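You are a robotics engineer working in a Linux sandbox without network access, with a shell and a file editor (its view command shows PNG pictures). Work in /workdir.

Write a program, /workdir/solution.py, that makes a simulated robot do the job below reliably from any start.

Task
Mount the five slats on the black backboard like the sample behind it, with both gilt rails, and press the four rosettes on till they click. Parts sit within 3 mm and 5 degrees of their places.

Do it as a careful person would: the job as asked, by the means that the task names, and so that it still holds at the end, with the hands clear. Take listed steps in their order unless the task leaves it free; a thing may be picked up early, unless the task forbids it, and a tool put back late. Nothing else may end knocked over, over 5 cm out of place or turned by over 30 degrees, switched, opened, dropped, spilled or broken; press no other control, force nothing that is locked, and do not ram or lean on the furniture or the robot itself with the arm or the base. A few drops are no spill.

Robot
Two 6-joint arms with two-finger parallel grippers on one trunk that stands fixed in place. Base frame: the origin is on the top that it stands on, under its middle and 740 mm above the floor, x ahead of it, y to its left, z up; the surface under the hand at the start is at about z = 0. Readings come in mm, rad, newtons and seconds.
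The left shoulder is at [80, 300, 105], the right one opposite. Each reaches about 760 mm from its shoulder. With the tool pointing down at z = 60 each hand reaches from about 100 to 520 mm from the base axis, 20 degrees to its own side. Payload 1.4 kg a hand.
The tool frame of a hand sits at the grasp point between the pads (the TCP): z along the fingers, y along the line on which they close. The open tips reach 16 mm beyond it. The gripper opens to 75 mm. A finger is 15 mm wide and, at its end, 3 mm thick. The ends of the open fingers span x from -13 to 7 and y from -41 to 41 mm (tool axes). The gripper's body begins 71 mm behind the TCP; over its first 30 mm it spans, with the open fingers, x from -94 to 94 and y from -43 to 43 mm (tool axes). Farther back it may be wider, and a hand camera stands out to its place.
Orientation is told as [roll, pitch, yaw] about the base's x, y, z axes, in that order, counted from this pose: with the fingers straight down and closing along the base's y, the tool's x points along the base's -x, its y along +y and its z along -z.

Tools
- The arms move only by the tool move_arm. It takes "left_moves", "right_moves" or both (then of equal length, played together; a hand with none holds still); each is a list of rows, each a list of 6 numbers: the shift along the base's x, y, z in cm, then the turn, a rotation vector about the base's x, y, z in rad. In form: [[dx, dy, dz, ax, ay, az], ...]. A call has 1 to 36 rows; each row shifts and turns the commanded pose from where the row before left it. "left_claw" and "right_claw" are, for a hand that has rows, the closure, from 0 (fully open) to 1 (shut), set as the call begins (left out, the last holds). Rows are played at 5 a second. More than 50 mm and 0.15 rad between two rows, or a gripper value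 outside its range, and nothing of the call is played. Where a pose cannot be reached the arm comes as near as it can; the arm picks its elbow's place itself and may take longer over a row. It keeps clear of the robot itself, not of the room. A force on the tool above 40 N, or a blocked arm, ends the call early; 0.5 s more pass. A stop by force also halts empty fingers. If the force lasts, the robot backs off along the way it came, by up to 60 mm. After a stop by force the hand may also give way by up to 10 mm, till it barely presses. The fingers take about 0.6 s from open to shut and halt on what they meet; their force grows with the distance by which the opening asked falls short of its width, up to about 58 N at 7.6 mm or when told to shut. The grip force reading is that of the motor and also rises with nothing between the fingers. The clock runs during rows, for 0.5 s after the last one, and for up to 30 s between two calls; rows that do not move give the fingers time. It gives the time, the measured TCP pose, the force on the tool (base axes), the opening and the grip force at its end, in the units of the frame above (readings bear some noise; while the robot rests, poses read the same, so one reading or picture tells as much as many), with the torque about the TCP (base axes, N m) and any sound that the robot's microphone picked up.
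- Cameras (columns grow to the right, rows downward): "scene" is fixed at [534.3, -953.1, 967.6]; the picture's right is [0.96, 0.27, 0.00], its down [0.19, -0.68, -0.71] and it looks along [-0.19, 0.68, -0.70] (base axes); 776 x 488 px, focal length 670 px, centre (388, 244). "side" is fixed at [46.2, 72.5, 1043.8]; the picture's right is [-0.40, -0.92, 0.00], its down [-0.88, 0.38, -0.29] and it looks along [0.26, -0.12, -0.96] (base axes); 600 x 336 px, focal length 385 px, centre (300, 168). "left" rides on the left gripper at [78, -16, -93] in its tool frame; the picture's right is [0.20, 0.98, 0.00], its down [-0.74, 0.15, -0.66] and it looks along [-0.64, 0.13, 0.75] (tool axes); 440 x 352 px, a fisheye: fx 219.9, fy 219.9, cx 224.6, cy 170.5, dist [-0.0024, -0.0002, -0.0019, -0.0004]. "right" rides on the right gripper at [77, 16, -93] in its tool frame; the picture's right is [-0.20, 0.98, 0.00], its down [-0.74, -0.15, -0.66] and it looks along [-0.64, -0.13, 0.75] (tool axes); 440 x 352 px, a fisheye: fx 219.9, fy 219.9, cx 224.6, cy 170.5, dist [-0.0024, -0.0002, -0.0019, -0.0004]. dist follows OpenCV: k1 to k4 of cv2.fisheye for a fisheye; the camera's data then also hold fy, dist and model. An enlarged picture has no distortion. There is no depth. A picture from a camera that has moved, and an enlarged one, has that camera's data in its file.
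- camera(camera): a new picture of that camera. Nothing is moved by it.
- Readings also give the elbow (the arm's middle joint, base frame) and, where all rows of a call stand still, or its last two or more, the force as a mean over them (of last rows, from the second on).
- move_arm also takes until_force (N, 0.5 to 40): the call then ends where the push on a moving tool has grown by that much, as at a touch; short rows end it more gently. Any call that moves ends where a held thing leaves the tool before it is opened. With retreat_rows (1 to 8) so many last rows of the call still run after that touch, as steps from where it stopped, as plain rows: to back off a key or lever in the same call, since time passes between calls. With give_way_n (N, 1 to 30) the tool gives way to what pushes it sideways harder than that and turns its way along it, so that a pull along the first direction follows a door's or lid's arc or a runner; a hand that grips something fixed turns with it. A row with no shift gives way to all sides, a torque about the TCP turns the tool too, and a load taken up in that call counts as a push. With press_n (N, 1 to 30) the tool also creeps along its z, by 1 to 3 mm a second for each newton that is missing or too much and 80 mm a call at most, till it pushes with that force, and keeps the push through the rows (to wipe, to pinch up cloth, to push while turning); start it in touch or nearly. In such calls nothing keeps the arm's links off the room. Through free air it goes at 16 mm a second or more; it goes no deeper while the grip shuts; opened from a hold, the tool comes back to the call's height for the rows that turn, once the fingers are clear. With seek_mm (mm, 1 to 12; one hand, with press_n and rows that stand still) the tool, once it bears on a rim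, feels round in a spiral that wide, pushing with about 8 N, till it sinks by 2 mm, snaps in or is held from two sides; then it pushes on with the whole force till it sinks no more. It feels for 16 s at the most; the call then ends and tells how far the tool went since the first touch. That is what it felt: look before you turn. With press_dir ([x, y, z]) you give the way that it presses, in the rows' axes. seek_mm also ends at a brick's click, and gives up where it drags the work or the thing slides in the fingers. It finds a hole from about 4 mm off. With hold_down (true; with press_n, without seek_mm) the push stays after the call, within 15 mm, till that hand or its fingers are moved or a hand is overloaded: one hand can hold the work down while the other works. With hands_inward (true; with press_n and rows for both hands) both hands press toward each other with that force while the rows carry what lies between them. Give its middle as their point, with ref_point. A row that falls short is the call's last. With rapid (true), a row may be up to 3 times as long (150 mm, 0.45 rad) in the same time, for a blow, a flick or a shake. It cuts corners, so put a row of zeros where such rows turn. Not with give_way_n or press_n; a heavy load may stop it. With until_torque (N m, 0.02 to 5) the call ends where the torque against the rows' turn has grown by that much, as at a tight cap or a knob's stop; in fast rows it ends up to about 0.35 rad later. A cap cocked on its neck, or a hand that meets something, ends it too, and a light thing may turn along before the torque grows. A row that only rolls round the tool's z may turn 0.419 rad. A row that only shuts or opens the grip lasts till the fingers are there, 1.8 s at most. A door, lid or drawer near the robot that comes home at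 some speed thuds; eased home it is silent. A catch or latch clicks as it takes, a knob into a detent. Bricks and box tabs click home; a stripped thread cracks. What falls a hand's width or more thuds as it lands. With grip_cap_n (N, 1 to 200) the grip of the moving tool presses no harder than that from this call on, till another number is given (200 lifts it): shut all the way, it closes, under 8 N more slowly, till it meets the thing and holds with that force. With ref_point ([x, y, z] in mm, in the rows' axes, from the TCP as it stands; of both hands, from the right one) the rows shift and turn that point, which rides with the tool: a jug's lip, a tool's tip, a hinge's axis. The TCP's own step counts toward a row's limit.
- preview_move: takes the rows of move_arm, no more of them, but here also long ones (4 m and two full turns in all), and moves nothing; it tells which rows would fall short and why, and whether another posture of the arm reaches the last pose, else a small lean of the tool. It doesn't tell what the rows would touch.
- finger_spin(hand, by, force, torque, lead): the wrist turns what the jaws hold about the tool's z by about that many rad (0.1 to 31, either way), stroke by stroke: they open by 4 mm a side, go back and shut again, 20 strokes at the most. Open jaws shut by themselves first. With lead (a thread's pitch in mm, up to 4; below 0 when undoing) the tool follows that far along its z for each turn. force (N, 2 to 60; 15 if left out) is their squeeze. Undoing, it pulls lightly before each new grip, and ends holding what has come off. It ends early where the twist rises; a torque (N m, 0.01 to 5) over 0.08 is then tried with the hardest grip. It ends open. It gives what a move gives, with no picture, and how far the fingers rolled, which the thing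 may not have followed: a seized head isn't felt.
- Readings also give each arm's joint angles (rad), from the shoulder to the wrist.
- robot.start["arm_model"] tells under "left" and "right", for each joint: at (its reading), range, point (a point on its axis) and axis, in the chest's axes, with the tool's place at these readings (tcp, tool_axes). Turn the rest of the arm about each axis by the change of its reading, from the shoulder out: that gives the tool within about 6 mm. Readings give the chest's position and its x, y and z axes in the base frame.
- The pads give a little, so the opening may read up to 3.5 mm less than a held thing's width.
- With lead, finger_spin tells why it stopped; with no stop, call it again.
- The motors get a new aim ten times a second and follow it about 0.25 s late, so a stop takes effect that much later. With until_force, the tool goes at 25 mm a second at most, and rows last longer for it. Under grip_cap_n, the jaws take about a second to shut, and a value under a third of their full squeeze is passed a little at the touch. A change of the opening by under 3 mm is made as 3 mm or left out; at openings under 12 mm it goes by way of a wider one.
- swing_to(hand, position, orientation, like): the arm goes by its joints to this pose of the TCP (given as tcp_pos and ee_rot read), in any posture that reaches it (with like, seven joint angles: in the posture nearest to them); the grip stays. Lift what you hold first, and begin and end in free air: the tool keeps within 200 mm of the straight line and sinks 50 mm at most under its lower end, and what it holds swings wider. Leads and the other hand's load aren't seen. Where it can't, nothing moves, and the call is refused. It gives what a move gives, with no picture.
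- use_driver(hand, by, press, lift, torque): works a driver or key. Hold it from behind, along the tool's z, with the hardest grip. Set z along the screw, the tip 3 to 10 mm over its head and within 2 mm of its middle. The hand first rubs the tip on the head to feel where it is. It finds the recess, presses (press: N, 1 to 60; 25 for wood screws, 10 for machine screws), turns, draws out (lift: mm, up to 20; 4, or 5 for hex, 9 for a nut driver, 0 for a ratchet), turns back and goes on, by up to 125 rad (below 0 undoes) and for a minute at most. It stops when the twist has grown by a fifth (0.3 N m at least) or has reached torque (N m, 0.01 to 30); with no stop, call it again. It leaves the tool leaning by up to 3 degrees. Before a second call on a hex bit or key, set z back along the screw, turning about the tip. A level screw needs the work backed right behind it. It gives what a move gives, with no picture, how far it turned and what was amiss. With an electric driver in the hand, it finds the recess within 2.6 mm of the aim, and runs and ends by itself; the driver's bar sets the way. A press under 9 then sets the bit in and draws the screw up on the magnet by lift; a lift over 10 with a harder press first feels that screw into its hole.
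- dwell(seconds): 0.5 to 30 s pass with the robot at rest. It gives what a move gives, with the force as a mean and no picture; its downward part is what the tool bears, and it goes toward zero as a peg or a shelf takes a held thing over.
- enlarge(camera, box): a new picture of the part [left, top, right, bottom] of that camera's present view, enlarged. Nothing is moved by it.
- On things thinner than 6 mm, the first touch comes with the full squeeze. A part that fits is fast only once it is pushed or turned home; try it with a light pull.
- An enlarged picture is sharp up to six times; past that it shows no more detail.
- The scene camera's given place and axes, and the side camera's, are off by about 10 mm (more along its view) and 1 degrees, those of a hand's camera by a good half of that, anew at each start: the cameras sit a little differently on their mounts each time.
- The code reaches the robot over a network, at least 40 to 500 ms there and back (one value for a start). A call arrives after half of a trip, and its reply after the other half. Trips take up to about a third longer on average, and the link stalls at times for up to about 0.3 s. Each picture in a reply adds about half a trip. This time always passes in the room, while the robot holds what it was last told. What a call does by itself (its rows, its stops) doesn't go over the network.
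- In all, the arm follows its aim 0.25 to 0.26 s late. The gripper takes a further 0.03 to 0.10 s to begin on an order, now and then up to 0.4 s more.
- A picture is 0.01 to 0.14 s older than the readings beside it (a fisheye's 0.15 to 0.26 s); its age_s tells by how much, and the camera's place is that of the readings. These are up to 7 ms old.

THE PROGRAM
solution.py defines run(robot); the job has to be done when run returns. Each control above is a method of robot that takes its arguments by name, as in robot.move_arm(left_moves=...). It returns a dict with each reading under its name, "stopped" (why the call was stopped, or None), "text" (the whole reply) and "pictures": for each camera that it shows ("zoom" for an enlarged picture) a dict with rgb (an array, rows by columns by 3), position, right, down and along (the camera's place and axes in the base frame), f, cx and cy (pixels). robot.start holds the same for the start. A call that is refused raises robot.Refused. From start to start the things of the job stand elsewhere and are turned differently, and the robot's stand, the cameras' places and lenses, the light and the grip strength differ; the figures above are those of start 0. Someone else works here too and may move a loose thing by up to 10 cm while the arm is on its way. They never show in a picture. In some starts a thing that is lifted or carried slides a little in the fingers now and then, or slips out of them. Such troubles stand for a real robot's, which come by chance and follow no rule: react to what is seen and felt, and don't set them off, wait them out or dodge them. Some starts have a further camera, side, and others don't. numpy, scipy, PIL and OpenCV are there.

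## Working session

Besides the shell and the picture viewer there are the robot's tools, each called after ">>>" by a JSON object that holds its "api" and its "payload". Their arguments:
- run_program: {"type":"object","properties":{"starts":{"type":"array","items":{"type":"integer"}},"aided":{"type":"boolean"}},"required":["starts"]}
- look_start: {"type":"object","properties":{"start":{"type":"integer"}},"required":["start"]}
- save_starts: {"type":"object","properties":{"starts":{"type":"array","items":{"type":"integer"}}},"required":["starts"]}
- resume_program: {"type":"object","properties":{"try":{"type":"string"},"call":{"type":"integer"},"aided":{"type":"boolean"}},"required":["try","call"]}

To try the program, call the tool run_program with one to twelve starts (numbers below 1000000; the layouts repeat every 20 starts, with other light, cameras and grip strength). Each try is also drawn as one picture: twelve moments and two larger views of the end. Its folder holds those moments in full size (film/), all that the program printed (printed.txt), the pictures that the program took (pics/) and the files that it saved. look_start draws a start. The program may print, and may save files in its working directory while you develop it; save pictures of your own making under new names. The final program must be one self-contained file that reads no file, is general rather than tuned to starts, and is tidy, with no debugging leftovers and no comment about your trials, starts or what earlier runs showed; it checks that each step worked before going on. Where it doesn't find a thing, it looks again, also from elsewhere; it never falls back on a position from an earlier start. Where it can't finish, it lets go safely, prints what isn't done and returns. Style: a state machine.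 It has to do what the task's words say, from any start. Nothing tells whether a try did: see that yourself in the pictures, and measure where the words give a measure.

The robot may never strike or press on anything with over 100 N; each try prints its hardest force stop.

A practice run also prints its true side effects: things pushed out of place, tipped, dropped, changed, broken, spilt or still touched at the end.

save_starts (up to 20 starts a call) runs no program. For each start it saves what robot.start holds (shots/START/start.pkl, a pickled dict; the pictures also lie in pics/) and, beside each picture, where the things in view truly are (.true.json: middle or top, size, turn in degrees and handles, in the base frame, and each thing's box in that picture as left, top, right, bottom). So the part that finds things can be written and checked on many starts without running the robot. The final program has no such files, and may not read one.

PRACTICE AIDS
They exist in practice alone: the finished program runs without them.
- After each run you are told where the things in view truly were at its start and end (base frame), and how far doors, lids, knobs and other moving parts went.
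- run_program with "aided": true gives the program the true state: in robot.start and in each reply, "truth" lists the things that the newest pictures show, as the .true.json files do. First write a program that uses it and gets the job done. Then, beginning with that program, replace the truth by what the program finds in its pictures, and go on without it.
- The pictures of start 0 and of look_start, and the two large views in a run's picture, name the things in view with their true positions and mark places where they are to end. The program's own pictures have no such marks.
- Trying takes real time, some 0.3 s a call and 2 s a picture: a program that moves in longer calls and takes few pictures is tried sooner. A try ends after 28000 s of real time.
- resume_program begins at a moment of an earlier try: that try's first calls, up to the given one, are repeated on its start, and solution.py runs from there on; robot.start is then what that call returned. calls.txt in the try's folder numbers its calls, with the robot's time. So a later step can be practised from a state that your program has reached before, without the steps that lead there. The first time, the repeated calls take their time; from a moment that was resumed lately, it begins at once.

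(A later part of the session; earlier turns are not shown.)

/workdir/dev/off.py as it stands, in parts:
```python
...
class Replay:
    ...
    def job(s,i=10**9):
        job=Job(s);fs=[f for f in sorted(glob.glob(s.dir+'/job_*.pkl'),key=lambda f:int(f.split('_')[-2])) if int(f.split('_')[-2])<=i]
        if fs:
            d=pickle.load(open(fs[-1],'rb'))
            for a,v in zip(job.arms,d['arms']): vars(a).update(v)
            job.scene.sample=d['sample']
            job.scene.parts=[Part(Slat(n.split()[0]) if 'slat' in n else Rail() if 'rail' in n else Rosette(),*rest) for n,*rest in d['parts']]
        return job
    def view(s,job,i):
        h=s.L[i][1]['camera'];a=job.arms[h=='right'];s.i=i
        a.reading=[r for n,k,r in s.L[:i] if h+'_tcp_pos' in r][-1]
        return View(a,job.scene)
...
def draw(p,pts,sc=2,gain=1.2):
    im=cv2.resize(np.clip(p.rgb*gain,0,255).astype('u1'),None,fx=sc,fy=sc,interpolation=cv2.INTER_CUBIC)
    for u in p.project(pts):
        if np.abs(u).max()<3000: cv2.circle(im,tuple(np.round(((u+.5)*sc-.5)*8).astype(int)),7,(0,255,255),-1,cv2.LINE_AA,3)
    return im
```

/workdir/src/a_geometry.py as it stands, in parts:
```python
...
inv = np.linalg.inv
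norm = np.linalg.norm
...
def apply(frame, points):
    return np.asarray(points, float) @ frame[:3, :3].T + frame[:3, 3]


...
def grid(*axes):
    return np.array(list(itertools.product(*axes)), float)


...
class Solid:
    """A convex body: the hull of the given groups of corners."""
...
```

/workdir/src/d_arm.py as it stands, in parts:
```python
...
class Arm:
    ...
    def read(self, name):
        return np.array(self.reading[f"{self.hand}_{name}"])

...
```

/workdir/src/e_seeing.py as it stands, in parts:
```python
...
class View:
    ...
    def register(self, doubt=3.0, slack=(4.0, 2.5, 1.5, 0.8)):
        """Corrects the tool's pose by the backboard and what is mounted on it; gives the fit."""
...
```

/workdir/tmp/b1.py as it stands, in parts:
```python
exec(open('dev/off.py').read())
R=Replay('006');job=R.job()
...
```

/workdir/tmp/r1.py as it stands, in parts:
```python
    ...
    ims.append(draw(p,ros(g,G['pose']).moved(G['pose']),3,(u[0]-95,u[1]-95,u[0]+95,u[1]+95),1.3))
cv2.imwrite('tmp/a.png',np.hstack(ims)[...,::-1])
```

```bash
cd /workdir; cat runs/008*/trace.txt | cut -c1-330
```

```text
[1 162s]    mv l 3 {'left_claw': 0.0} [246.8, 276.5, 102.2] w 75.0 F [-0.25, 0.05, -0.1]  
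[2 164s]    mv r 3 {'right_claw': 0.0} [244.8, -399.2, 101.8] w 75.0 F [-1.08, 0.84, -0.38]  
[2 164s] CHOOSE 
[2 164s]     plan red slat ('right', 'pick', array([ -34.  , -341.35,   18.16]), array([18., 10.,  0.]), 'to', array([  0., 108.,  20.,   0.,   0.,   0.]), array([ 0., 10.,  0.]), True, 1.1)
[2 164s] APPROACH red slat
[3 166s]    mv l 5 {} [248.0, 274.5, 102.5] w 75.0 F [-1.37, 0.35, -0.9]  
[4 170s]    mv r 11 {'right_claw': 0.31999999999999995} [218.2, -400.8, 48.6] w 51.0 F [0.77, 0.34, 1.15]  
[5 170s]       fit 1 1.0 122
[5 170s]     measure red slat [ -35.6  -341.65    0.46   -0.03    0.35   19.35] d [ 0.49  0.21  0.46 -0.03  0.35  1.35] paint 0.92
[5 170s]     misses [ 0.76 -0.71  0.75  0.04  1.4   0.17]
[5 170s] GRASP red slat
[6 176s]    mv r 22 {} [217.1, -399.0, 17.8] w 51.0 F [-0.83, 0.83, 1.93]  
[7 176s]       fit 2 0.96 117
[7 176s]     measure red slat [ -34.76 -341.52    1.24    0.01    0.27   19.53] d [ 0.83 -0.15  0.79  0.04 -0.08  0.18] paint 0.87
[8 178s]    mv r 3 {'right_claw': 1.0} [217.7, -399.1, 17.8] w 39.2 F [-0.91, 0.54, 1.28]  
[8 178s] CARRY red slat
[9 186s]    mv r 36 {} [253.4, 43.3, 56.3] w 39.2 F None  
[10 188s]    mv r 3 {} [253.4, 43.2, 56.3] w 39.2 F [0.33, 0.8, -0.01]  
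[10 188s] ALIGN red slat
[11 188s]       fit 3 0.96 93
[11 188s]     measure red slat [ -1.   108.72  33.61   0.02   0.03   0.26] d [-0.49  0.03  0.26 -0.05 -0.02  0.11] paint 0.86
[11 188s]       fit 4 0.92 140
[11 188s]     register True [ 0.28 -0.53  0.13] [-0.05 -0.16  0.11]
[11 188s]     misses [-0.66 -0.14  0.62 -0.66  0.48  0.83]
[12 193s]    mv r 19 {} [254.3, 41.8, 55.2] w 39.2 F [0.22, 0.76, -0.38]  
[13 193s]       fit 5 0.93 90
[13 193s]     measure red slat [  0.2  106.81  32.32  -0.18   0.13  -0.16] d [ 0.1   0.01 -0.11  0.06 -0.07 -0.02] paint 0.87
[13 193s]       fit 6 0.89 137
[13 193s]     register True [ 0.29 -0.41  0.18] [-0.02 -0.18  0.14]
[13 193s]     misses [ 0.55 -1.6  -0.55  0.55 -1.63 -0.47]
[14 199s]    mv r 19 {} [253.8, 43.5, 54.9] w 39.2 F [-0.67, -1.69, -1.19]  
[15 199s]       fit 7 0.94 92
[15 199s]     measure red slat [  0.12 109.18  32.09   0.41   0.12  -0.16] d [ 0.01 -0.03  0.    0.07 -0.03 -0.09] paint 0.87
[15 199s]       fit 8 0.89 135
[15 199s]     register True [ 0.14 -1.02  0.16] [-0.04 -0.08  0.12]
[15 199s]     misses [ 0.29  0.16 -0.73  0.29  0.1  -0.78]
[15 199s] LOWER red slat
[16 205s]    mv r 23 {} [253.6, 44.1, 43.3] w 39.2 F [-0.89, -1.81, -0.67]  
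[17 205s]       fit 9 0.99 97
[17 205s]     measure red slat [ -0.43 108.72  20.01  -0.01   0.25  -0.24] d [-0.09 -0.01 -0.    0.13  0.24 -0.09] paint 0.86
[17 205s]       fit 10 0.92 140
[17 205s]     register True [ 0.07 -0.14  0.58] [ 0.08 -0.15  0.2 ]
[17 205s]     misses [-0.31  0.63  0.67 -0.31  0.57  0.51]
[17 205s] RELEASE red slat
[18 208s]    mv r 3 {'right_claw': 0.3733333333333333} [253.9, 44.5, 43.9] w 47.2 F [-1.41, -1.77, -0.68]  
[19 210s]    mv r 5 {} [253.3, 44.3, 67.0] w 47.2 F [-0.72, -0.89, -1.77]  
[20 210s]       fit 11 0.89 139
[20 210s]     register True [ 1.07 -0.87 -0.29] [-0.07 -0.1  -0.02]
[20 210s]       fit 12 0.98 115
[20 210s]     measure red slat [ -0.17 108.67  19.43   0.15   0.12  -0.04] d [-0.17  0.67 -0.57  0.15  0.12 -0.04] paint 0.91
[20 210s]     misses [-0.17  0.7  -0.47 -0.17  0.63 -0.67]
[20 210s] CHOOSE red slat
[20 210s]     plan orange slat ('left', 'pick', array([ 19. , 270. ,  18.5]), array([ 0., -0.,  0.]), 'to', array([ 0., 27., 20.,  0.,  0.,  0.]), array([ 0., -0.,  0.]), False, 0.9)
[20 210s] APPROACH orange slat
[21 216s]    mv r 20 {} [251.4, -398.5, 106.9] w 47.2 F [-1.9, 1.22, -1.1]  
[22 220s]    mv l 10 {'left_claw': 0.31999999999999995} [267.0, 207.1, 47.7] w 51.0 F [0.15, 0.48, 0.9]  
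[23 220s]       fit 13 0.95 116
[23 220s]     measure orange slat [ 17.18 270.44   0.91  -0.     0.53  -2.18] d [ 2.18  0.44  0.91 -0.    0.53 -2.18] paint 0.93
[23 220s]     misses [ 2.21  2.24  1.35  2.14 -1.37  0.48]
[23 220s] GRASP orange slat
[24 226s]    mv l 22 {} [268.6, 208.0, 16.4] w 51.0 F [0.72, 0.21, 1.84]  
[25 226s]       fit 14 0.96 117
[25 226s]     measure orange slat [ 17.25 270.13   0.53  -0.07   0.35  -2.2 ] d [ 0.09 -0.3  -0.38 -0.07 -0.17 -0.02] paint 0.91
[26 228s]    mv l 3 {'left_claw': 1.0} [268.4, 208.3, 16.4] w 39.0 F [0.43, 0.23, 1.69]  
[26 228s] CARRY orange slat
[27 236s]    mv l 33 {} [253.4, -29.3, 53.4] w 39.0 F [0.04, 0.12, -1.02]  
[27 236s] ALIGN orange slat
[28 236s]       fit 15 0.82 80
[28 236s]     measure orange slat [-0.3  27.24 33.98 -0.24  0.28 -0.08] d [ 0.15  0.51  0.3  -0.24 -0.01 -0.18] paint 0.87
[28 236s]       fit 16 0.87 216
[28 236s]     register True [0.65 0.2  0.67] [0.15 0.02 0.06]
[28 236s]     misses [0.35 0.51 1.9  0.35 0.47 1.41]
[28 236s] LOWER orange slat
[29 242s]    mv l 24 {} [252.7, -30.8, 39.3] w 39.0 F [-0.98, 1.16, -0.8]  
[30 242s]       fit 17 0.96 94
[30 242s]     measure orange slat [-1.11 25.74 20.1  -0.78  0.32  0.02] d [-0.06 -0.04  0.07 -0.31  0.42  0.05] paint 0.87
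[30 242s]       fit 18 0.87 213
[30 242s]     register True [ 0.34 -0.08  0.5 ] [ 0.17 -0.08 -0.05]
[30 242s]     misses [-0.74 -1.26  0.79 -0.75 -1.31  0.39]
[30 242s] RELEASE orange slat
[31 245s]    mv l 3 {'left_claw': 0.3733333333333333} [253.3, -31.5, 39.9] w 47.0 F [-0.79, 0.98, -0.29]  
[32 247s]    mv l 5 {} [253.5, -30.7, 64.4] w 47.0 F [-0.82, 0.66, -0.92]  
[33 247s]       fit 19 0.87 249
[33 247s]     register True [ 0.09 -0.59  0.22] [ 0.21 -0.02 -0.13]
[33 247s]       fit 20 0.97 118
[33 247s]     measure orange slat [-0.68 25.7  20.42  0.    0.68  0.05] d [-0.68 -1.3   0.42  0.    0.68  0.05] paint 0.87
[33 247s]     misses [-0.68 -1.34  0.98 -0.68 -1.26 -0.15]
[33 247s] CHOOSE orange slat
[33 247s]     plan orange slat ('right', 'pick', array([ 1.64, 25.7 , 38.55]), array([0.05, 9.32, 0.  ]), 'to', array([   0., -108.,   20.,    0.,    0.,    0.]), array([ 0., 10.,  0.]), True, 1.1)
[33 247s] APPROACH orange slat
[34 252s]    mv l 15 {} [250.2, 274.1, 104.8] w 47.0 F [1.75, -0.77, 0.88]  
[35 256s]    mv r 19 {'right_claw': 0.31999999999999995} [251.7, -38.5, 73.3] w 51.2 F [0.02, -0.71, 0.83]  
[36 256s]       fit 21 0.98 120
[36 256s]     measure orange slat [-1.32 27.15 20.24  0.02  0.52 -0.  ] d [-0.64  1.45 -0.18  0.02 -0.15 -0.05] paint 0.91
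[36 256s]     misses [-0.64  1.5  -0.3  -0.64  1.41 -0.05]
[36 256s] GRASP orange slat
[37 262s]    mv r 22 {} [253.0, -39.2, 39.9] w 51.2 F [-0.61, -1.21, 0.44]  
[38 262s]       fit 22 0.98 120
[38 262s]     measure orange slat [-0.88 26.32 19.86  0.22  0.32 -0.13] d [ 0.44 -0.83 -0.38  0.2  -0.21 -0.13] paint 0.88
[39 268s]    mv r 19 {} [252.5, -39.0, 39.6] w 51.2 F [0.77, 0.6, 1.06]  
[40 268s]       fit 23 0.95 116
[40 268s]     measure orange slat [-1.45 27.04 20.08  0.32  0.25  0.05] d [-0.57  0.73  0.21  0.1  -0.07  0.18] paint 0.89
[41 270s]    mv r 3 {'right_claw': 1.0} [253.0, -39.2, 39.3] w 39.2 F [-0.23, -0.07, 1.08]  
[41 270s] CARRY orange slat
[42 277s]    mv r 29 {} [249.9, -172.5, 52.3] w 39.2 F [-0.45, -0.3, -1.14]  
[42 277s] ALIGN orange slat
[43 277s]       fit 24 0.86 83
[43 277s]     measure orange slat [  -2.8  -108.67   34.92   -0.08    0.29    0.4 ] d [-0.07 -0.94  0.16  0.23 -0.09  0.26] paint 0.91
[43 277s]       fit 25 0.97 138
[43 277s]     register True [0.02 0.18 0.12] [ 0.02  0.12 -0.01]
[43 277s]     misses [-2.81 -0.8   2.39 -2.82 -0.15  1.7 ]
[44 283s]    mv r 19 {} [252.8, -171.7, 50.2] w 39.2 F [-1.17, -0.88, -1.17]  
[45 283s]       fit 26 0.85 82
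[45 283s]     measure orange slat [  -0.39 -107.63   32.5    -0.05   -0.07   -0.14] d [ 0.05 -0.09 -0.1  -0.03 -0.03 -0.13] paint 0.91
[45 283s]       fit 27 0.96 132
[45 283s]     register True [ 0.44 -0.38  0.39] [-0.04  0.05 -0.07]
[45 283s]     misses [ 0.03  0.16 -0.13  0.03 -0.2  -0.09]
[45 283s] LOWER orange slat
[46 289s]    mv r 23 {} [253.1, -171.0, 37.7] w 39.0 F [0.12, -0.04, 0.14]  
[47 289s]       fit 28 0.96 92
[47 289s]     measure orange slat [   0.69 -107.2    20.41    0.25    0.06   -0.04] d [-0.1   0.04  0.13  0.04  0.3  -0.1 ] paint 0.89
[47 289s]       fit 29 0.98 120
[47 289s]     register True [-0.38 -0.3   0.12] [ 0.02  0.18 -0.03]
[47 289s]     misses [0.26 0.57 0.74 0.26 0.44 0.34]
[47 289s] RELEASE orange slat
[48 291s]    mv r 3 {'right_claw': 0.3733333333333333} [253.1, -171.0, 37.7] w 47.0 F [0.35, 0.28, 0.45]  
[49 293s]    mv r 5 {} [253.4, -171.7, 63.2] w 47.0 F [0.23, 0.44, -1.46]  
[50 293s]       fit 30 0.96 157
[50 293s]     register True [-0.12  0.26  0.14] [0.01 0.14 0.13]
[50 293s]       fit 31 0.99 121
[50 293s]     measure orange slat [   0.34 -107.58   20.07    0.04    0.24   -0.24] d [ 0.34  0.42  0.07  0.04  0.24 -0.24] paint 0.92
[50 293s]     misses [ 0.34  0.62  0.27  0.34  0.23 -0.13]
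[50 293s] CHOOSE orange slat
[50 293s]     plan blue slat ('left', 'pick', array([-71. , 207. ,  18.5]), array([ 0., -0.,  0.]), 'to', array([ 0., 54., 20.,  0.,  0.,  0.]), array([ 0., -0.,  0.]), True, 16.5)
[50 293s] APPROACH blue slat
[51 299s]    mv r 12 {} [250.8, -400.3, 104.2] w 47.0 F [-1.92, 0.83, -1.62]  
[52 302s]    mv l 13 {'left_claw': 0.31999999999999995} [176.8, 148.0, 48.3] w 51.0 F [-0.26, -0.04, 1.0]  
[53 302s]       fit 32 0.94 115
[53 302s]     measure blue slat [-76.17 204.5    0.79  -0.04   0.01   1.75] d [-1.17 -2.5   0.79 -0.04  0.01  1.75] paint 0.89
[53 302s]     misses [-1.15 -3.95  0.79 -1.19 -1.05  0.78]
[53 302s] GRASP blue slat
[54 308s]    mv l 22 {} [175.2, 146.2, 30.3] w 50.8 F [2.22, 2.21, 13.63]  
[55 308s]       fit 33 0.92 112
[55 308s]     measure blue slat [-76.63 203.99   0.31  -0.16  -0.05   1.62] d [-0.48 -0.49 -0.48 -0.11 -0.06 -0.14] paint 0.88
[56 314s]    mv l 19 {} [174.7, 146.4, 28.4] w 50.5 F [3.07, 6.69, 26.18]  
[57 314s]       fit 34 0.93 113
[57 314s]     measure blue slat [-77.   204.54  -1.86  -0.18   0.22   1.7 ] d [-0.35  0.56 -2.17 -0.02  0.27  0.09] paint 0.88
[58 317s]    mv l 19 {} [169.0, 150.7, 33.1] w 51.0 F None stopped in row 5 (left hand): the force on the tool passed its limit at 52 N (the readings are from after the stop); the commanded pose is now the measured one stops so far: 1, the hardest at 52 N | stopped in row 5 (left hand): the force on the tool passed its limit at 
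[59 317s]       fit 35 0.96 117
[59 317s]     measure blue slat [-81.39 208.12   0.83  -0.07   0.75   1.68] d [-4.29  3.71  2.69  0.11  0.53 -0.02] paint 0.88
[60 322s]    mv l 19 {} [173.8, 146.3, 29.5] w 50.5 F [1.39, 4.64, 19.09]  stops so far: 1, the hardest at 52 N
[61 324s]    mv l 3 {'left_claw': 1.0} [173.2, 149.3, 28.6] w 0.0 F [0.78, 3.12, 16.56]  stops so far: 1, the hardest at 52 N
[62 326s]    mv l 3 {'left_claw': 0.31999999999999995} [172.6, 150.0, 29.5] w 50.8 F [0.59, -0.35, 0.58]  stops so far: 1, the hardest at 52 N
[62 326s] CHOOSE blue slat
[62 326s]     plan blue slat ('left', 'pick', array([-77.15, 208.27,  19.28]), array([ 1.68, -0.75, -0.07]), 'to', array([ 0., 54., 20.,  0.,  0.,  0.]), array([ 0., -0.,  0.]), True, 12.6)
[62 326s] APPROACH blue slat
[63 329s]    mv l 3 {'left_claw': 0.31999999999999995} [172.3, 147.4, 29.3] w 50.5 F [0.93, 1.65, 0.95]  stops so far: 1, the hardest at 52 N
[64 329s]       fit 36 0.28 29
[64 329s]     measure blue slat None d None paint None
[64 329s] SEARCH blue slat
[65 333s]    mv l 11 {'left_claw': 0.0} [147.2, 234.3, 102.7] w 74.8 F [0.32, -1.46, 0.6]  stops so far: 1, the hardest at 52 N
[66 333s]     find blue slat [-78. 201.   0.   0.   0.   0.]
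[66 333s] CHOOSE blue slat
[66 333s]     plan blue slat None
[66 333s] FINISH blue slat
[67 338s]    mv l 8 {} [243.2, 274.8, 99.9] w 74.8 F [-2.28, -0.84, -0.92]  stops so far: 1, the hardest at 52 N
```

```bash
cd /workdir; cat > tmp/b2.py <<'E'
exec(open('dev/off.py').read())
R=Replay('007');job=R.job()
S=[Solid(grid([-81.5,148.5],[-165,165],[4,20]))]
for x0,sx in ((-81.5,-1),(148.5,1)):
    for sy in (1,-1):
        S+=[Solid(grid([x0+12*sx,x0-35*sx],[165*sy,177*sy],[0,18])),Solid(grid([x0+12*sx,x0],[130*sy,177*sy],[0,18]))]
def edges(s):
    c=s.corners;return np.vstack([np.linspace(a,b,int(norm(a-b)/4)+2) for a,b in itertools.combinations(c,2) if (np.abs(a-b)>1e-6).sum()==1 and min(a[2],b[2])>10])
pts=np.vstack([edges(s) for s in S]);ims=[]
for i in (6,18,33):
    v=R.view(job,i);v.register();ims.append(draw(v.pictures[0],apply(inv(v.camera),pts)))
R2=Replay('008');v=R2.view(job,55);ims.append(draw(v.pictures[0],apply(inv(v.camera),pts)))
cv2.imwrite('tmp/a.png',np.vstack([np.hstack(ims[:2])[:500],np.hstack(ims[2:])[:500]])[...,::-1])
E
python tmp/b2.py
```

```text
Traceback (most recent call last):
  File "/workdir/tmp/b2.py", line 12, in <module>
    R2=Replay('008');v=R2.view(job,55);ims.append(draw(v.pictures[0],apply(inv(v.camera),pts)))
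                       ~~~~~~~^^^^^^^^
  File "<string>", line 22, in view
  File "<string>", line 44, in __init__
  File "<string>", line 188, in photograph
KeyError: 'left'
```

View /workdir/tmp/a.png

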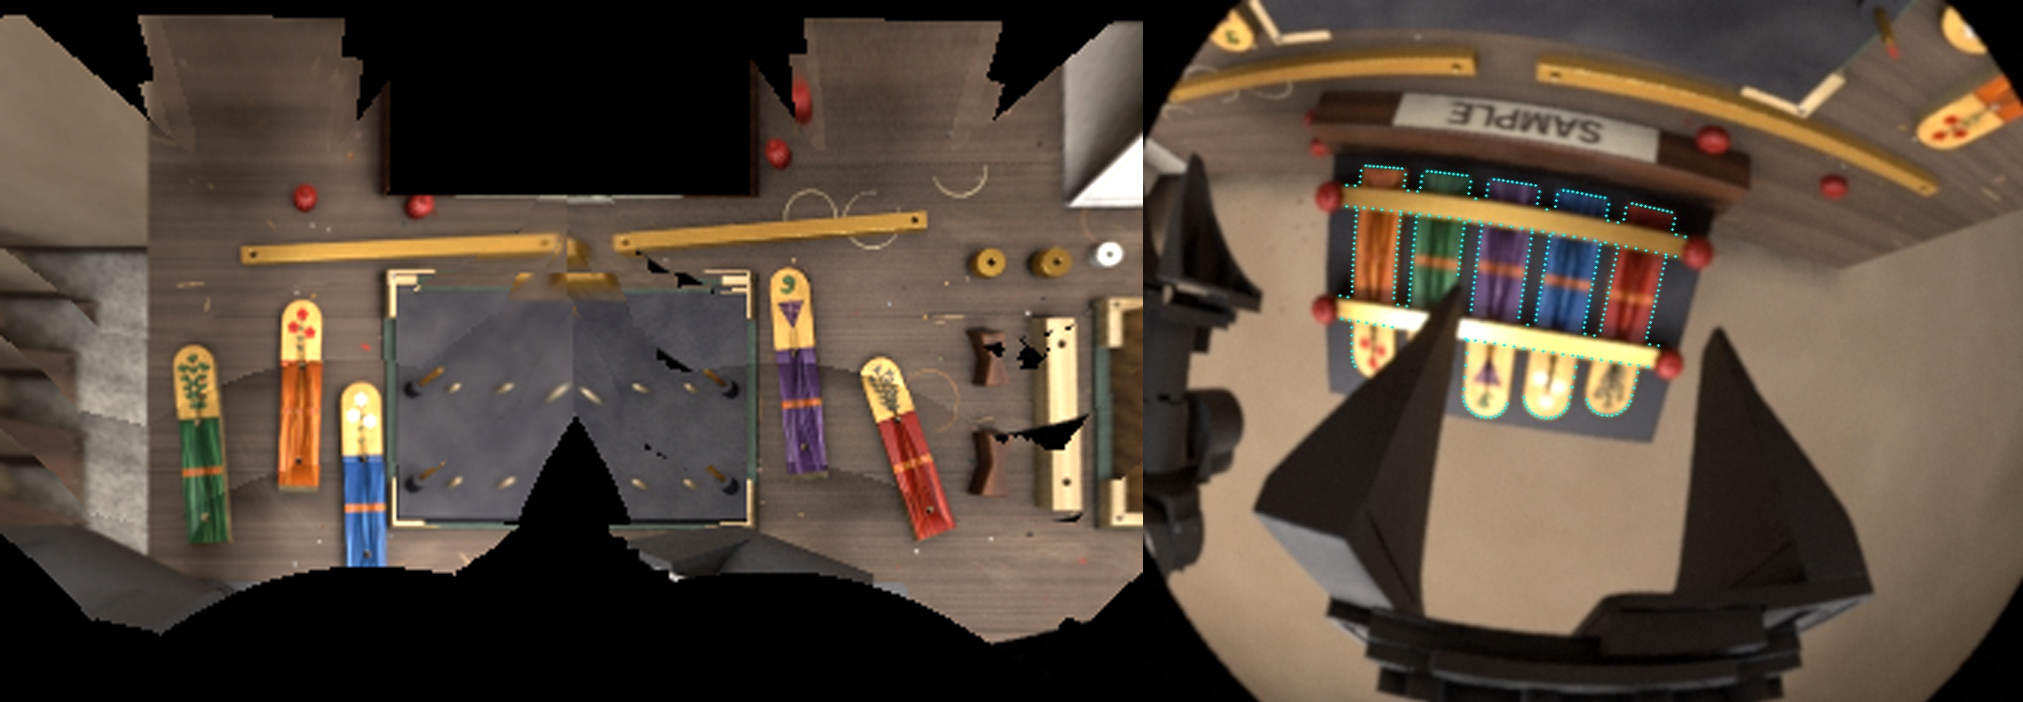

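```bash
cd /workdir; ls; ls runs; wc -l src/*; cat src/a_geometry.py src/b_picture.py
```

```text
__pycache__
dev
pics
runs
shots
solution.py
src
start0
tmp
002_start10
003_start10
004_start10
005_start4
006_start17
007_start17
008_start17
  132 src/a_geometry.py
  181 src/b_picture.py
  257 src/c_models.py
  191 src/d_arm.py
  248 src/e_seeing.py
  108 src/f_planning.py
  305 src/g_job.py
 1422 total
"""Mounts five slats and two rails on the backboard like the sample, and presses four rosettes on.

The arms' own readings are too coarse for the pins, so every step is steered by the hand cameras:
each arm is first calibrated on the backboard's pins, and each part is measured where it lies, in
the fingers and on its seat. Lengths are in millimetres. The world frame lies on the table under
the middle of the pins, with x toward the sample and z up.
"""

import copy
import itertools
from collections import Counter
from dataclasses import dataclass
from enum import Enum, auto

import cv2
import numpy as np
from scipy.optimize import least_squares, linear_sum_assignment
from scipy.spatial import ConvexHull
from scipy.spatial.transform import Rotation

# ----------------------------------------------------------------------------
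# Rigid poses (4 x 4 matrices) and convex bodies
# ----------------------------------------------------------------------------

UP = np.array([0.0, 0.0, 1.0])
TOOL_DOWN = np.diag([-1.0, 1.0, -1.0])
inv = np.linalg.inv
norm = np.linalg.norm


def unit(vectors):
    return vectors / (norm(vectors, axis=-1, keepdims=True) + 1e-12)


def rotation(vector):
    return cv2.Rodrigues(np.array(vector, float))[0]


def rotation_vector(frame):
    return Rotation.from_matrix(frame[:3, :3]).as_rotvec()


def pose(place, axes=None):
    result = np.eye(4)
    result[:3, 3] = place
    if axes is not None:
        result[:3, :3] = axes
    return result


def flat_pose(x, y, z, yaw=0.0):
    return pose([x, y, z], rotation(yaw * UP))


def tool_pose(place, yaw=0.0, lean=0.0, roll=0.0):
    """Fingers down, facing along yaw, leaning forward by lean and sideways by roll."""
    return pose(place, Rotation.from_euler("xyz", [roll, -lean, yaw]).as_matrix() @ TOOL_DOWN)


def tool_angles(frame):
    """Yaw, lean and roll, as tool_pose takes them."""
    roll, pitch, yaw = Rotation.from_matrix(frame[:3, :3] @ TOOL_DOWN).as_euler("xyz")
    return np.array([yaw, -pitch, roll])


def apply(frame, points):
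    return np.asarray(points, float) @ frame[:3, :3].T + frame[:3, 3]


def nudged(frame, twist):
    """The frame shifted and turned about its own origin, in its own axes."""
    return frame @ pose(twist[:3], rotation(twist[3:]))


def twist_between(start, end):
    """The twist with which nudged(start, twist) is end."""
    step = inv(start) @ end
    return np.r_[step[:3, 3], rotation_vector(step)]


def raised(frame, height):
    return pose(height * UP) @ frame


def yaw_of(frame):
    return np.arctan2(frame[1, 0], frame[0, 0])


def tilt_of(frame):
    return np.arccos(np.clip(frame[2, 2], -1.0, 1.0))


def wrapped(angle):
    return (angle + np.pi) % (2 * np.pi) - np.pi


def grid(*axes):
    return np.array(list(itertools.product(*axes)), float)


def ring(radius, height, count=8):
    angle = np.arange(count) * 2 * np.pi / count
    return np.c_[radius * np.cos(angle), radius * np.sin(angle), np.full(count, height)]


class Solid:
    """A convex body: the hull of the given groups of corners."""

    def __init__(self, *corners):
        self.corners = np.vstack(corners)
        self.hull = ConvexHull(self.corners)
        self.planes = np.unique(self.hull.equations.round(4), axis=0)

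    def skin(self, spacing=6.0):
        """Points along the body's edges."""
        edges = {tuple(sorted(pair)) for face in self.hull.simplices for pair in itertools.combinations(face, 2)}
        ends = self.corners[np.array(list(edges))]
        points = np.vstack([np.linspace(a, b, int(norm(b - a) / spacing) + 2) for a, b in ends])
        return np.unique(points.round(1), axis=0)

    def distance(self, points):
        """How far outside the points lie, at the least; negative inside."""
        return (points @ self.planes[:, :3].T + self.planes[:, 3]).max(axis=1)

    def hides(self, eye, points, margin):
        """Which of the points the body, grown by margin, hides from the eye."""
        start = self.planes[:, :3] @ eye + self.planes[:, 3] - margin
        slope = (points - eye) @ self.planes[:, :3].T
        crossing = -start / np.where(np.abs(slope) < 1e-9, 1e-9, slope)
        enters = np.where(slope < 0, crossing, 0.0).max(axis=1)
        leaves = np.where(slope >= 0, crossing, 1.0).min(axis=1)
        return enters < leaves


# ----------------------------------------------------------------------------
# Pictures, and fitting outlines to their edges
# ----------------------------------------------------------------------------

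class Picture:
    """One picture with its lens. Points are given in the camera's own axes."""

    def __init__(self, data):
        self.rgb = np.asarray(data["rgb"], np.float32)
        self.focal = np.array([data["f"], data.get("fy", data["f"])], float)
        self.centre = np.array([data["cx"], data["cy"]], float) - 0.5
        self.fisheye = data.get("dist")
        axes = np.array([data["right"], data["down"], data["along"]], float).T
        self.told_pose = pose(data["position"], Rotation.from_matrix(axes).as_matrix())
        self.size = np.array(self.rgb.shape[1::-1])
        self.smooth = cv2.GaussianBlur(self.rgb, (0, 0), 0.6 if self.fisheye is not None else 0.9)
        lit = (self.rgb.max(axis=2) > 3).astype(np.uint8)
        self.lit = cv2.erode(cv2.dilate(lit, np.ones((7, 7))), np.ones((15, 15))) > 0

    def with_colours(self, smooth):
        picture = copy.copy(self)
        picture.smooth = smooth.astype(np.float32)
        return picture

    def project(self, points):
        if self.fisheye is None:
            return self.centre + self.focal * points[..., :2] / np.maximum(points[..., 2:], 1e-3)
        radius = norm(points[..., :2], axis=-1, keepdims=True) + 1e-9
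        angle = np.arctan2(radius, points[..., 2:])
        bent = angle * (1 + sum(k * angle ** (2 * n + 2) for n, k in enumerate(self.fisheye)))
        bent = np.where(angle < 1.4, bent, 10.0)
        return self.centre + self.focal * bent * points[..., :2] / radius

    def rays(self, pixels):
        plane = (np.asarray(pixels, float) - self.centre) / self.focal
        if self.fisheye is None:
            return unit(np.c_[plane, np.ones(len(plane))])
        bent = angle = norm(plane, axis=1) + 1e-9
        for _ in range(4):
            angle = bent / (1 + sum(k * angle ** (2 * n + 2) for n, k in enumerate(self.fisheye)))
        return np.c_[plane * (np.sin(angle) / bent)[:, None], np.cos(angle)]

    def shows(self, pixels, border=3):
        inside = ((pixels >= border) & (pixels <= self.size - 1 - border)).all(axis=-1)
        spot = np.clip(pixels, 0, self.size - 1).astype(int)
        return inside & self.lit[spot[..., 1], spot[..., 0]]

    def colours(self, pixels):
        """Colours at a two-dimensional array of pixel places."""
        return cv2.remap(self.smooth, pixels.astype(np.float32), None, cv2.INTER_LINEAR,
                         borderMode=cv2.BORDER_REPLICATE)


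@dataclass
class Outline:
    """Points on a body's edges. Seen from the eye, the edge runs counterclockwise round
    the side on which the colour mix (channel) is the higher."""

    points: np.ndarray
    tangents: np.ndarray
    channels: np.ndarray
    weights: np.ndarray

    @staticmethod
    def of(points, tangents, channel, weight=1.0):
        count = len(points)
        return Outline(np.asarray(points, float), np.broadcast_to(tangents, (count, 3)),
                       np.broadcast_to(channel, (count, 3)), np.full(count, weight))

    @staticmethod
    def joined(outlines):
        return Outline(*(np.concatenate(column) for column in zip(*(vars(o).values() for o in outlines))))

    def only(self, chosen):
        return Outline(*(column[chosen] for column in vars(self).values()))

    def moved(self, frame):
        return Outline(apply(frame, self.points), self.tangents @ frame[:3, :3].T, self.channels, self.weights)


def line_outline(start, end, count, channel, weight=1.0):
    start, end = np.array(start, float), np.array(end, float)
    share = (np.arange(count)[:, None] + 0.5) / count
    return Outline.of(start + share * (end - start), unit(end - start), channel, weight)


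def arc_outline(centre, radius, first, last, count, channel, weight=1.0):
    angle = first + (np.arange(count) + 0.5) / count * (last - first)
    spoke = np.c_[np.cos(angle), np.sin(angle), np.zeros(count)]
    return Outline.of(centre + radius * spoke, np.sign(last - first) * np.cross(UP, spoke), channel, weight)


def turned_outline(foot, profile, eye, count, channel, weight=1.0):
    """Silhouette of an upright turned shape; profile lists (radius, height)."""
    radius, height = np.array(profile, float).T
    sight = unit(foot + UP * height.mean() - eye)
    across = unit(np.cross(sight, UP) + 1e-9)
    angle = (np.arange(count)[:, None] + 0.5) / count * 2 * np.pi
    normal = np.cos(angle) * across + np.sin(angle) * np.cross(sight, across)
    level = (np.outer(norm(normal[:, :2], axis=1), radius) + np.outer(normal[:, 2], height)).argmax(axis=1)
    points = foot + unit(normal * [1, 1, 0]) * radius[level, None] + np.outer(height[level], UP)
    widest = height[radius == radius.max()]
    for side, rise in itertools.product((1, -1), np.arange(widest.min() + 2, widest.max(), 3.0)):
        points = np.vstack([points, foot + side * radius.max() * across + rise * UP])
        normal = np.vstack([normal, side * across])
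    return Outline.of(points, np.cross(normal, sight), channel, weight)


@dataclass
class Fit:
    """A body's pose in a camera's axes, and how well the picture bears it out."""

    pose: np.ndarray
    support: float
    count: int


def edge_normals(picture, outline):
    along = unit(picture.project(outline.points + 0.05 * outline.tangents) - picture.project(outline.points))
    return np.c_[-along[:, 1], along[:, 0]]


def find_edges(picture, outline, reach):
    """Looks for the outline's edges within reach (pixels) across it.
    Gives its normals, the edge pixels, which were found and which were in view."""
    pixels, normals = picture.project(outline.points), edge_normals(picture, outline)
    along = np.c_[normals[:, 1], -normals[:, 0]]
    steps = np.arange(-round(2 * reach) - 4, round(2 * reach) + 5) * 0.5
    track = pixels[:, None] + steps[None, :, None] * normals[:, None]
    colours = sum(picture.colours(track + s * along[:, None]) for s in (-0.7, 0.7)) / 2
    level = np.einsum("nsc,nc->ns", colours, outline.channels)
    fall, steps = level[:, :-4] - level[:, 4:], steps[2:-2]
    peak = np.zeros(fall.shape, bool)
    peak[:, 1:-1] = (fall[:, 1:-1] >= fall[:, :-2]) & (fall[:, 1:-1] > fall[:, 2:])
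    best = (fall * peak * np.exp(-0.5 * (steps / reach) ** 2)).argmax(axis=1)
    rows = np.arange(len(best))
    strength = fall[rows, best] * peak[rows, best]
    mass = np.clip(fall - 0.65 * strength[:, None], 0, None) * (np.abs(steps - steps[best, None]) < 1.6)
    offset = (mass * steps).sum(axis=1) / (mass.sum(axis=1) + 1e-9)
    in_view = picture.shows(pixels) & (outline.points[:, 2] > 5)
    return normals, pixels + offset[:, None] * normals, in_view & (strength > 3.0), in_view


def fit_outline(pictures, outline_for, guess, spread, slack=(5.0, 3.0, 1.5, 0.8), anchor=None):
    """Fits a body's pose in the axes of the camera that took the pictures.

    outline_for(pose) gives the body's visible outline in its own frame. spread is the
    doubt in the anchor (the guess, unless given) along and about the body's axes.
    slack lists, round by round, how many millimetres the edges are looked for."""
    current, anchor = guess, guess if anchor is None else anchor
    prior = np.diag(np.asarray(spread, float) ** -2)
    support, count = 0.0, 0
    for millimetres in slack:
        outline = outline_for(current)
        if len(outline.points) < 6:
            return Fit(current, 0.0, 0)
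        placed, matches, shown = outline.moved(current), [], 0
        for picture in pictures:
            scale = picture.focal[0] / np.median(norm(placed.points, axis=1))
            reach = float(np.clip(millimetres * scale, 2.0, 30.0))
            normals, edges, found, in_view = find_edges(picture, placed, reach)
            matches.append((picture, outline.only(found), normals[found], edges[found], reach))
            shown += in_view.sum()
        for tightness in (0.6, 0.35, 0.2):
            information, pull, count = prior.copy(), prior @ twist_between(current, anchor), 0
            for picture, part, normals, edges, reach in matches:
                points = apply(current, part.points)
                pixels = picture.project(points)
                slope = np.stack([((picture.project(points + 0.01 * axis) - pixels) * normals).sum(axis=1) * 100
                                  for axis in current[:3, :3].T], axis=1)
                jacobian = np.c_[slope, np.cross(part.points, slope)]
                miss = ((edges - pixels) * normals).sum(axis=1)
                weight = part.weights / (1 + (miss / max(0.6, tightness * reach)) ** 2) ** 2 / max(1.0, reach / 4) ** 2
                information += jacobian.T @ (weight[:, None] * jacobian)
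                pull += jacobian.T @ (weight * miss)
                count += int((np.abs(miss) < max(1.0, 0.4 * reach)).sum())
            current = nudged(current, np.linalg.solve(information, pull))
        support = count / max(shown, 1)
    return Fit(current, support, count)
```

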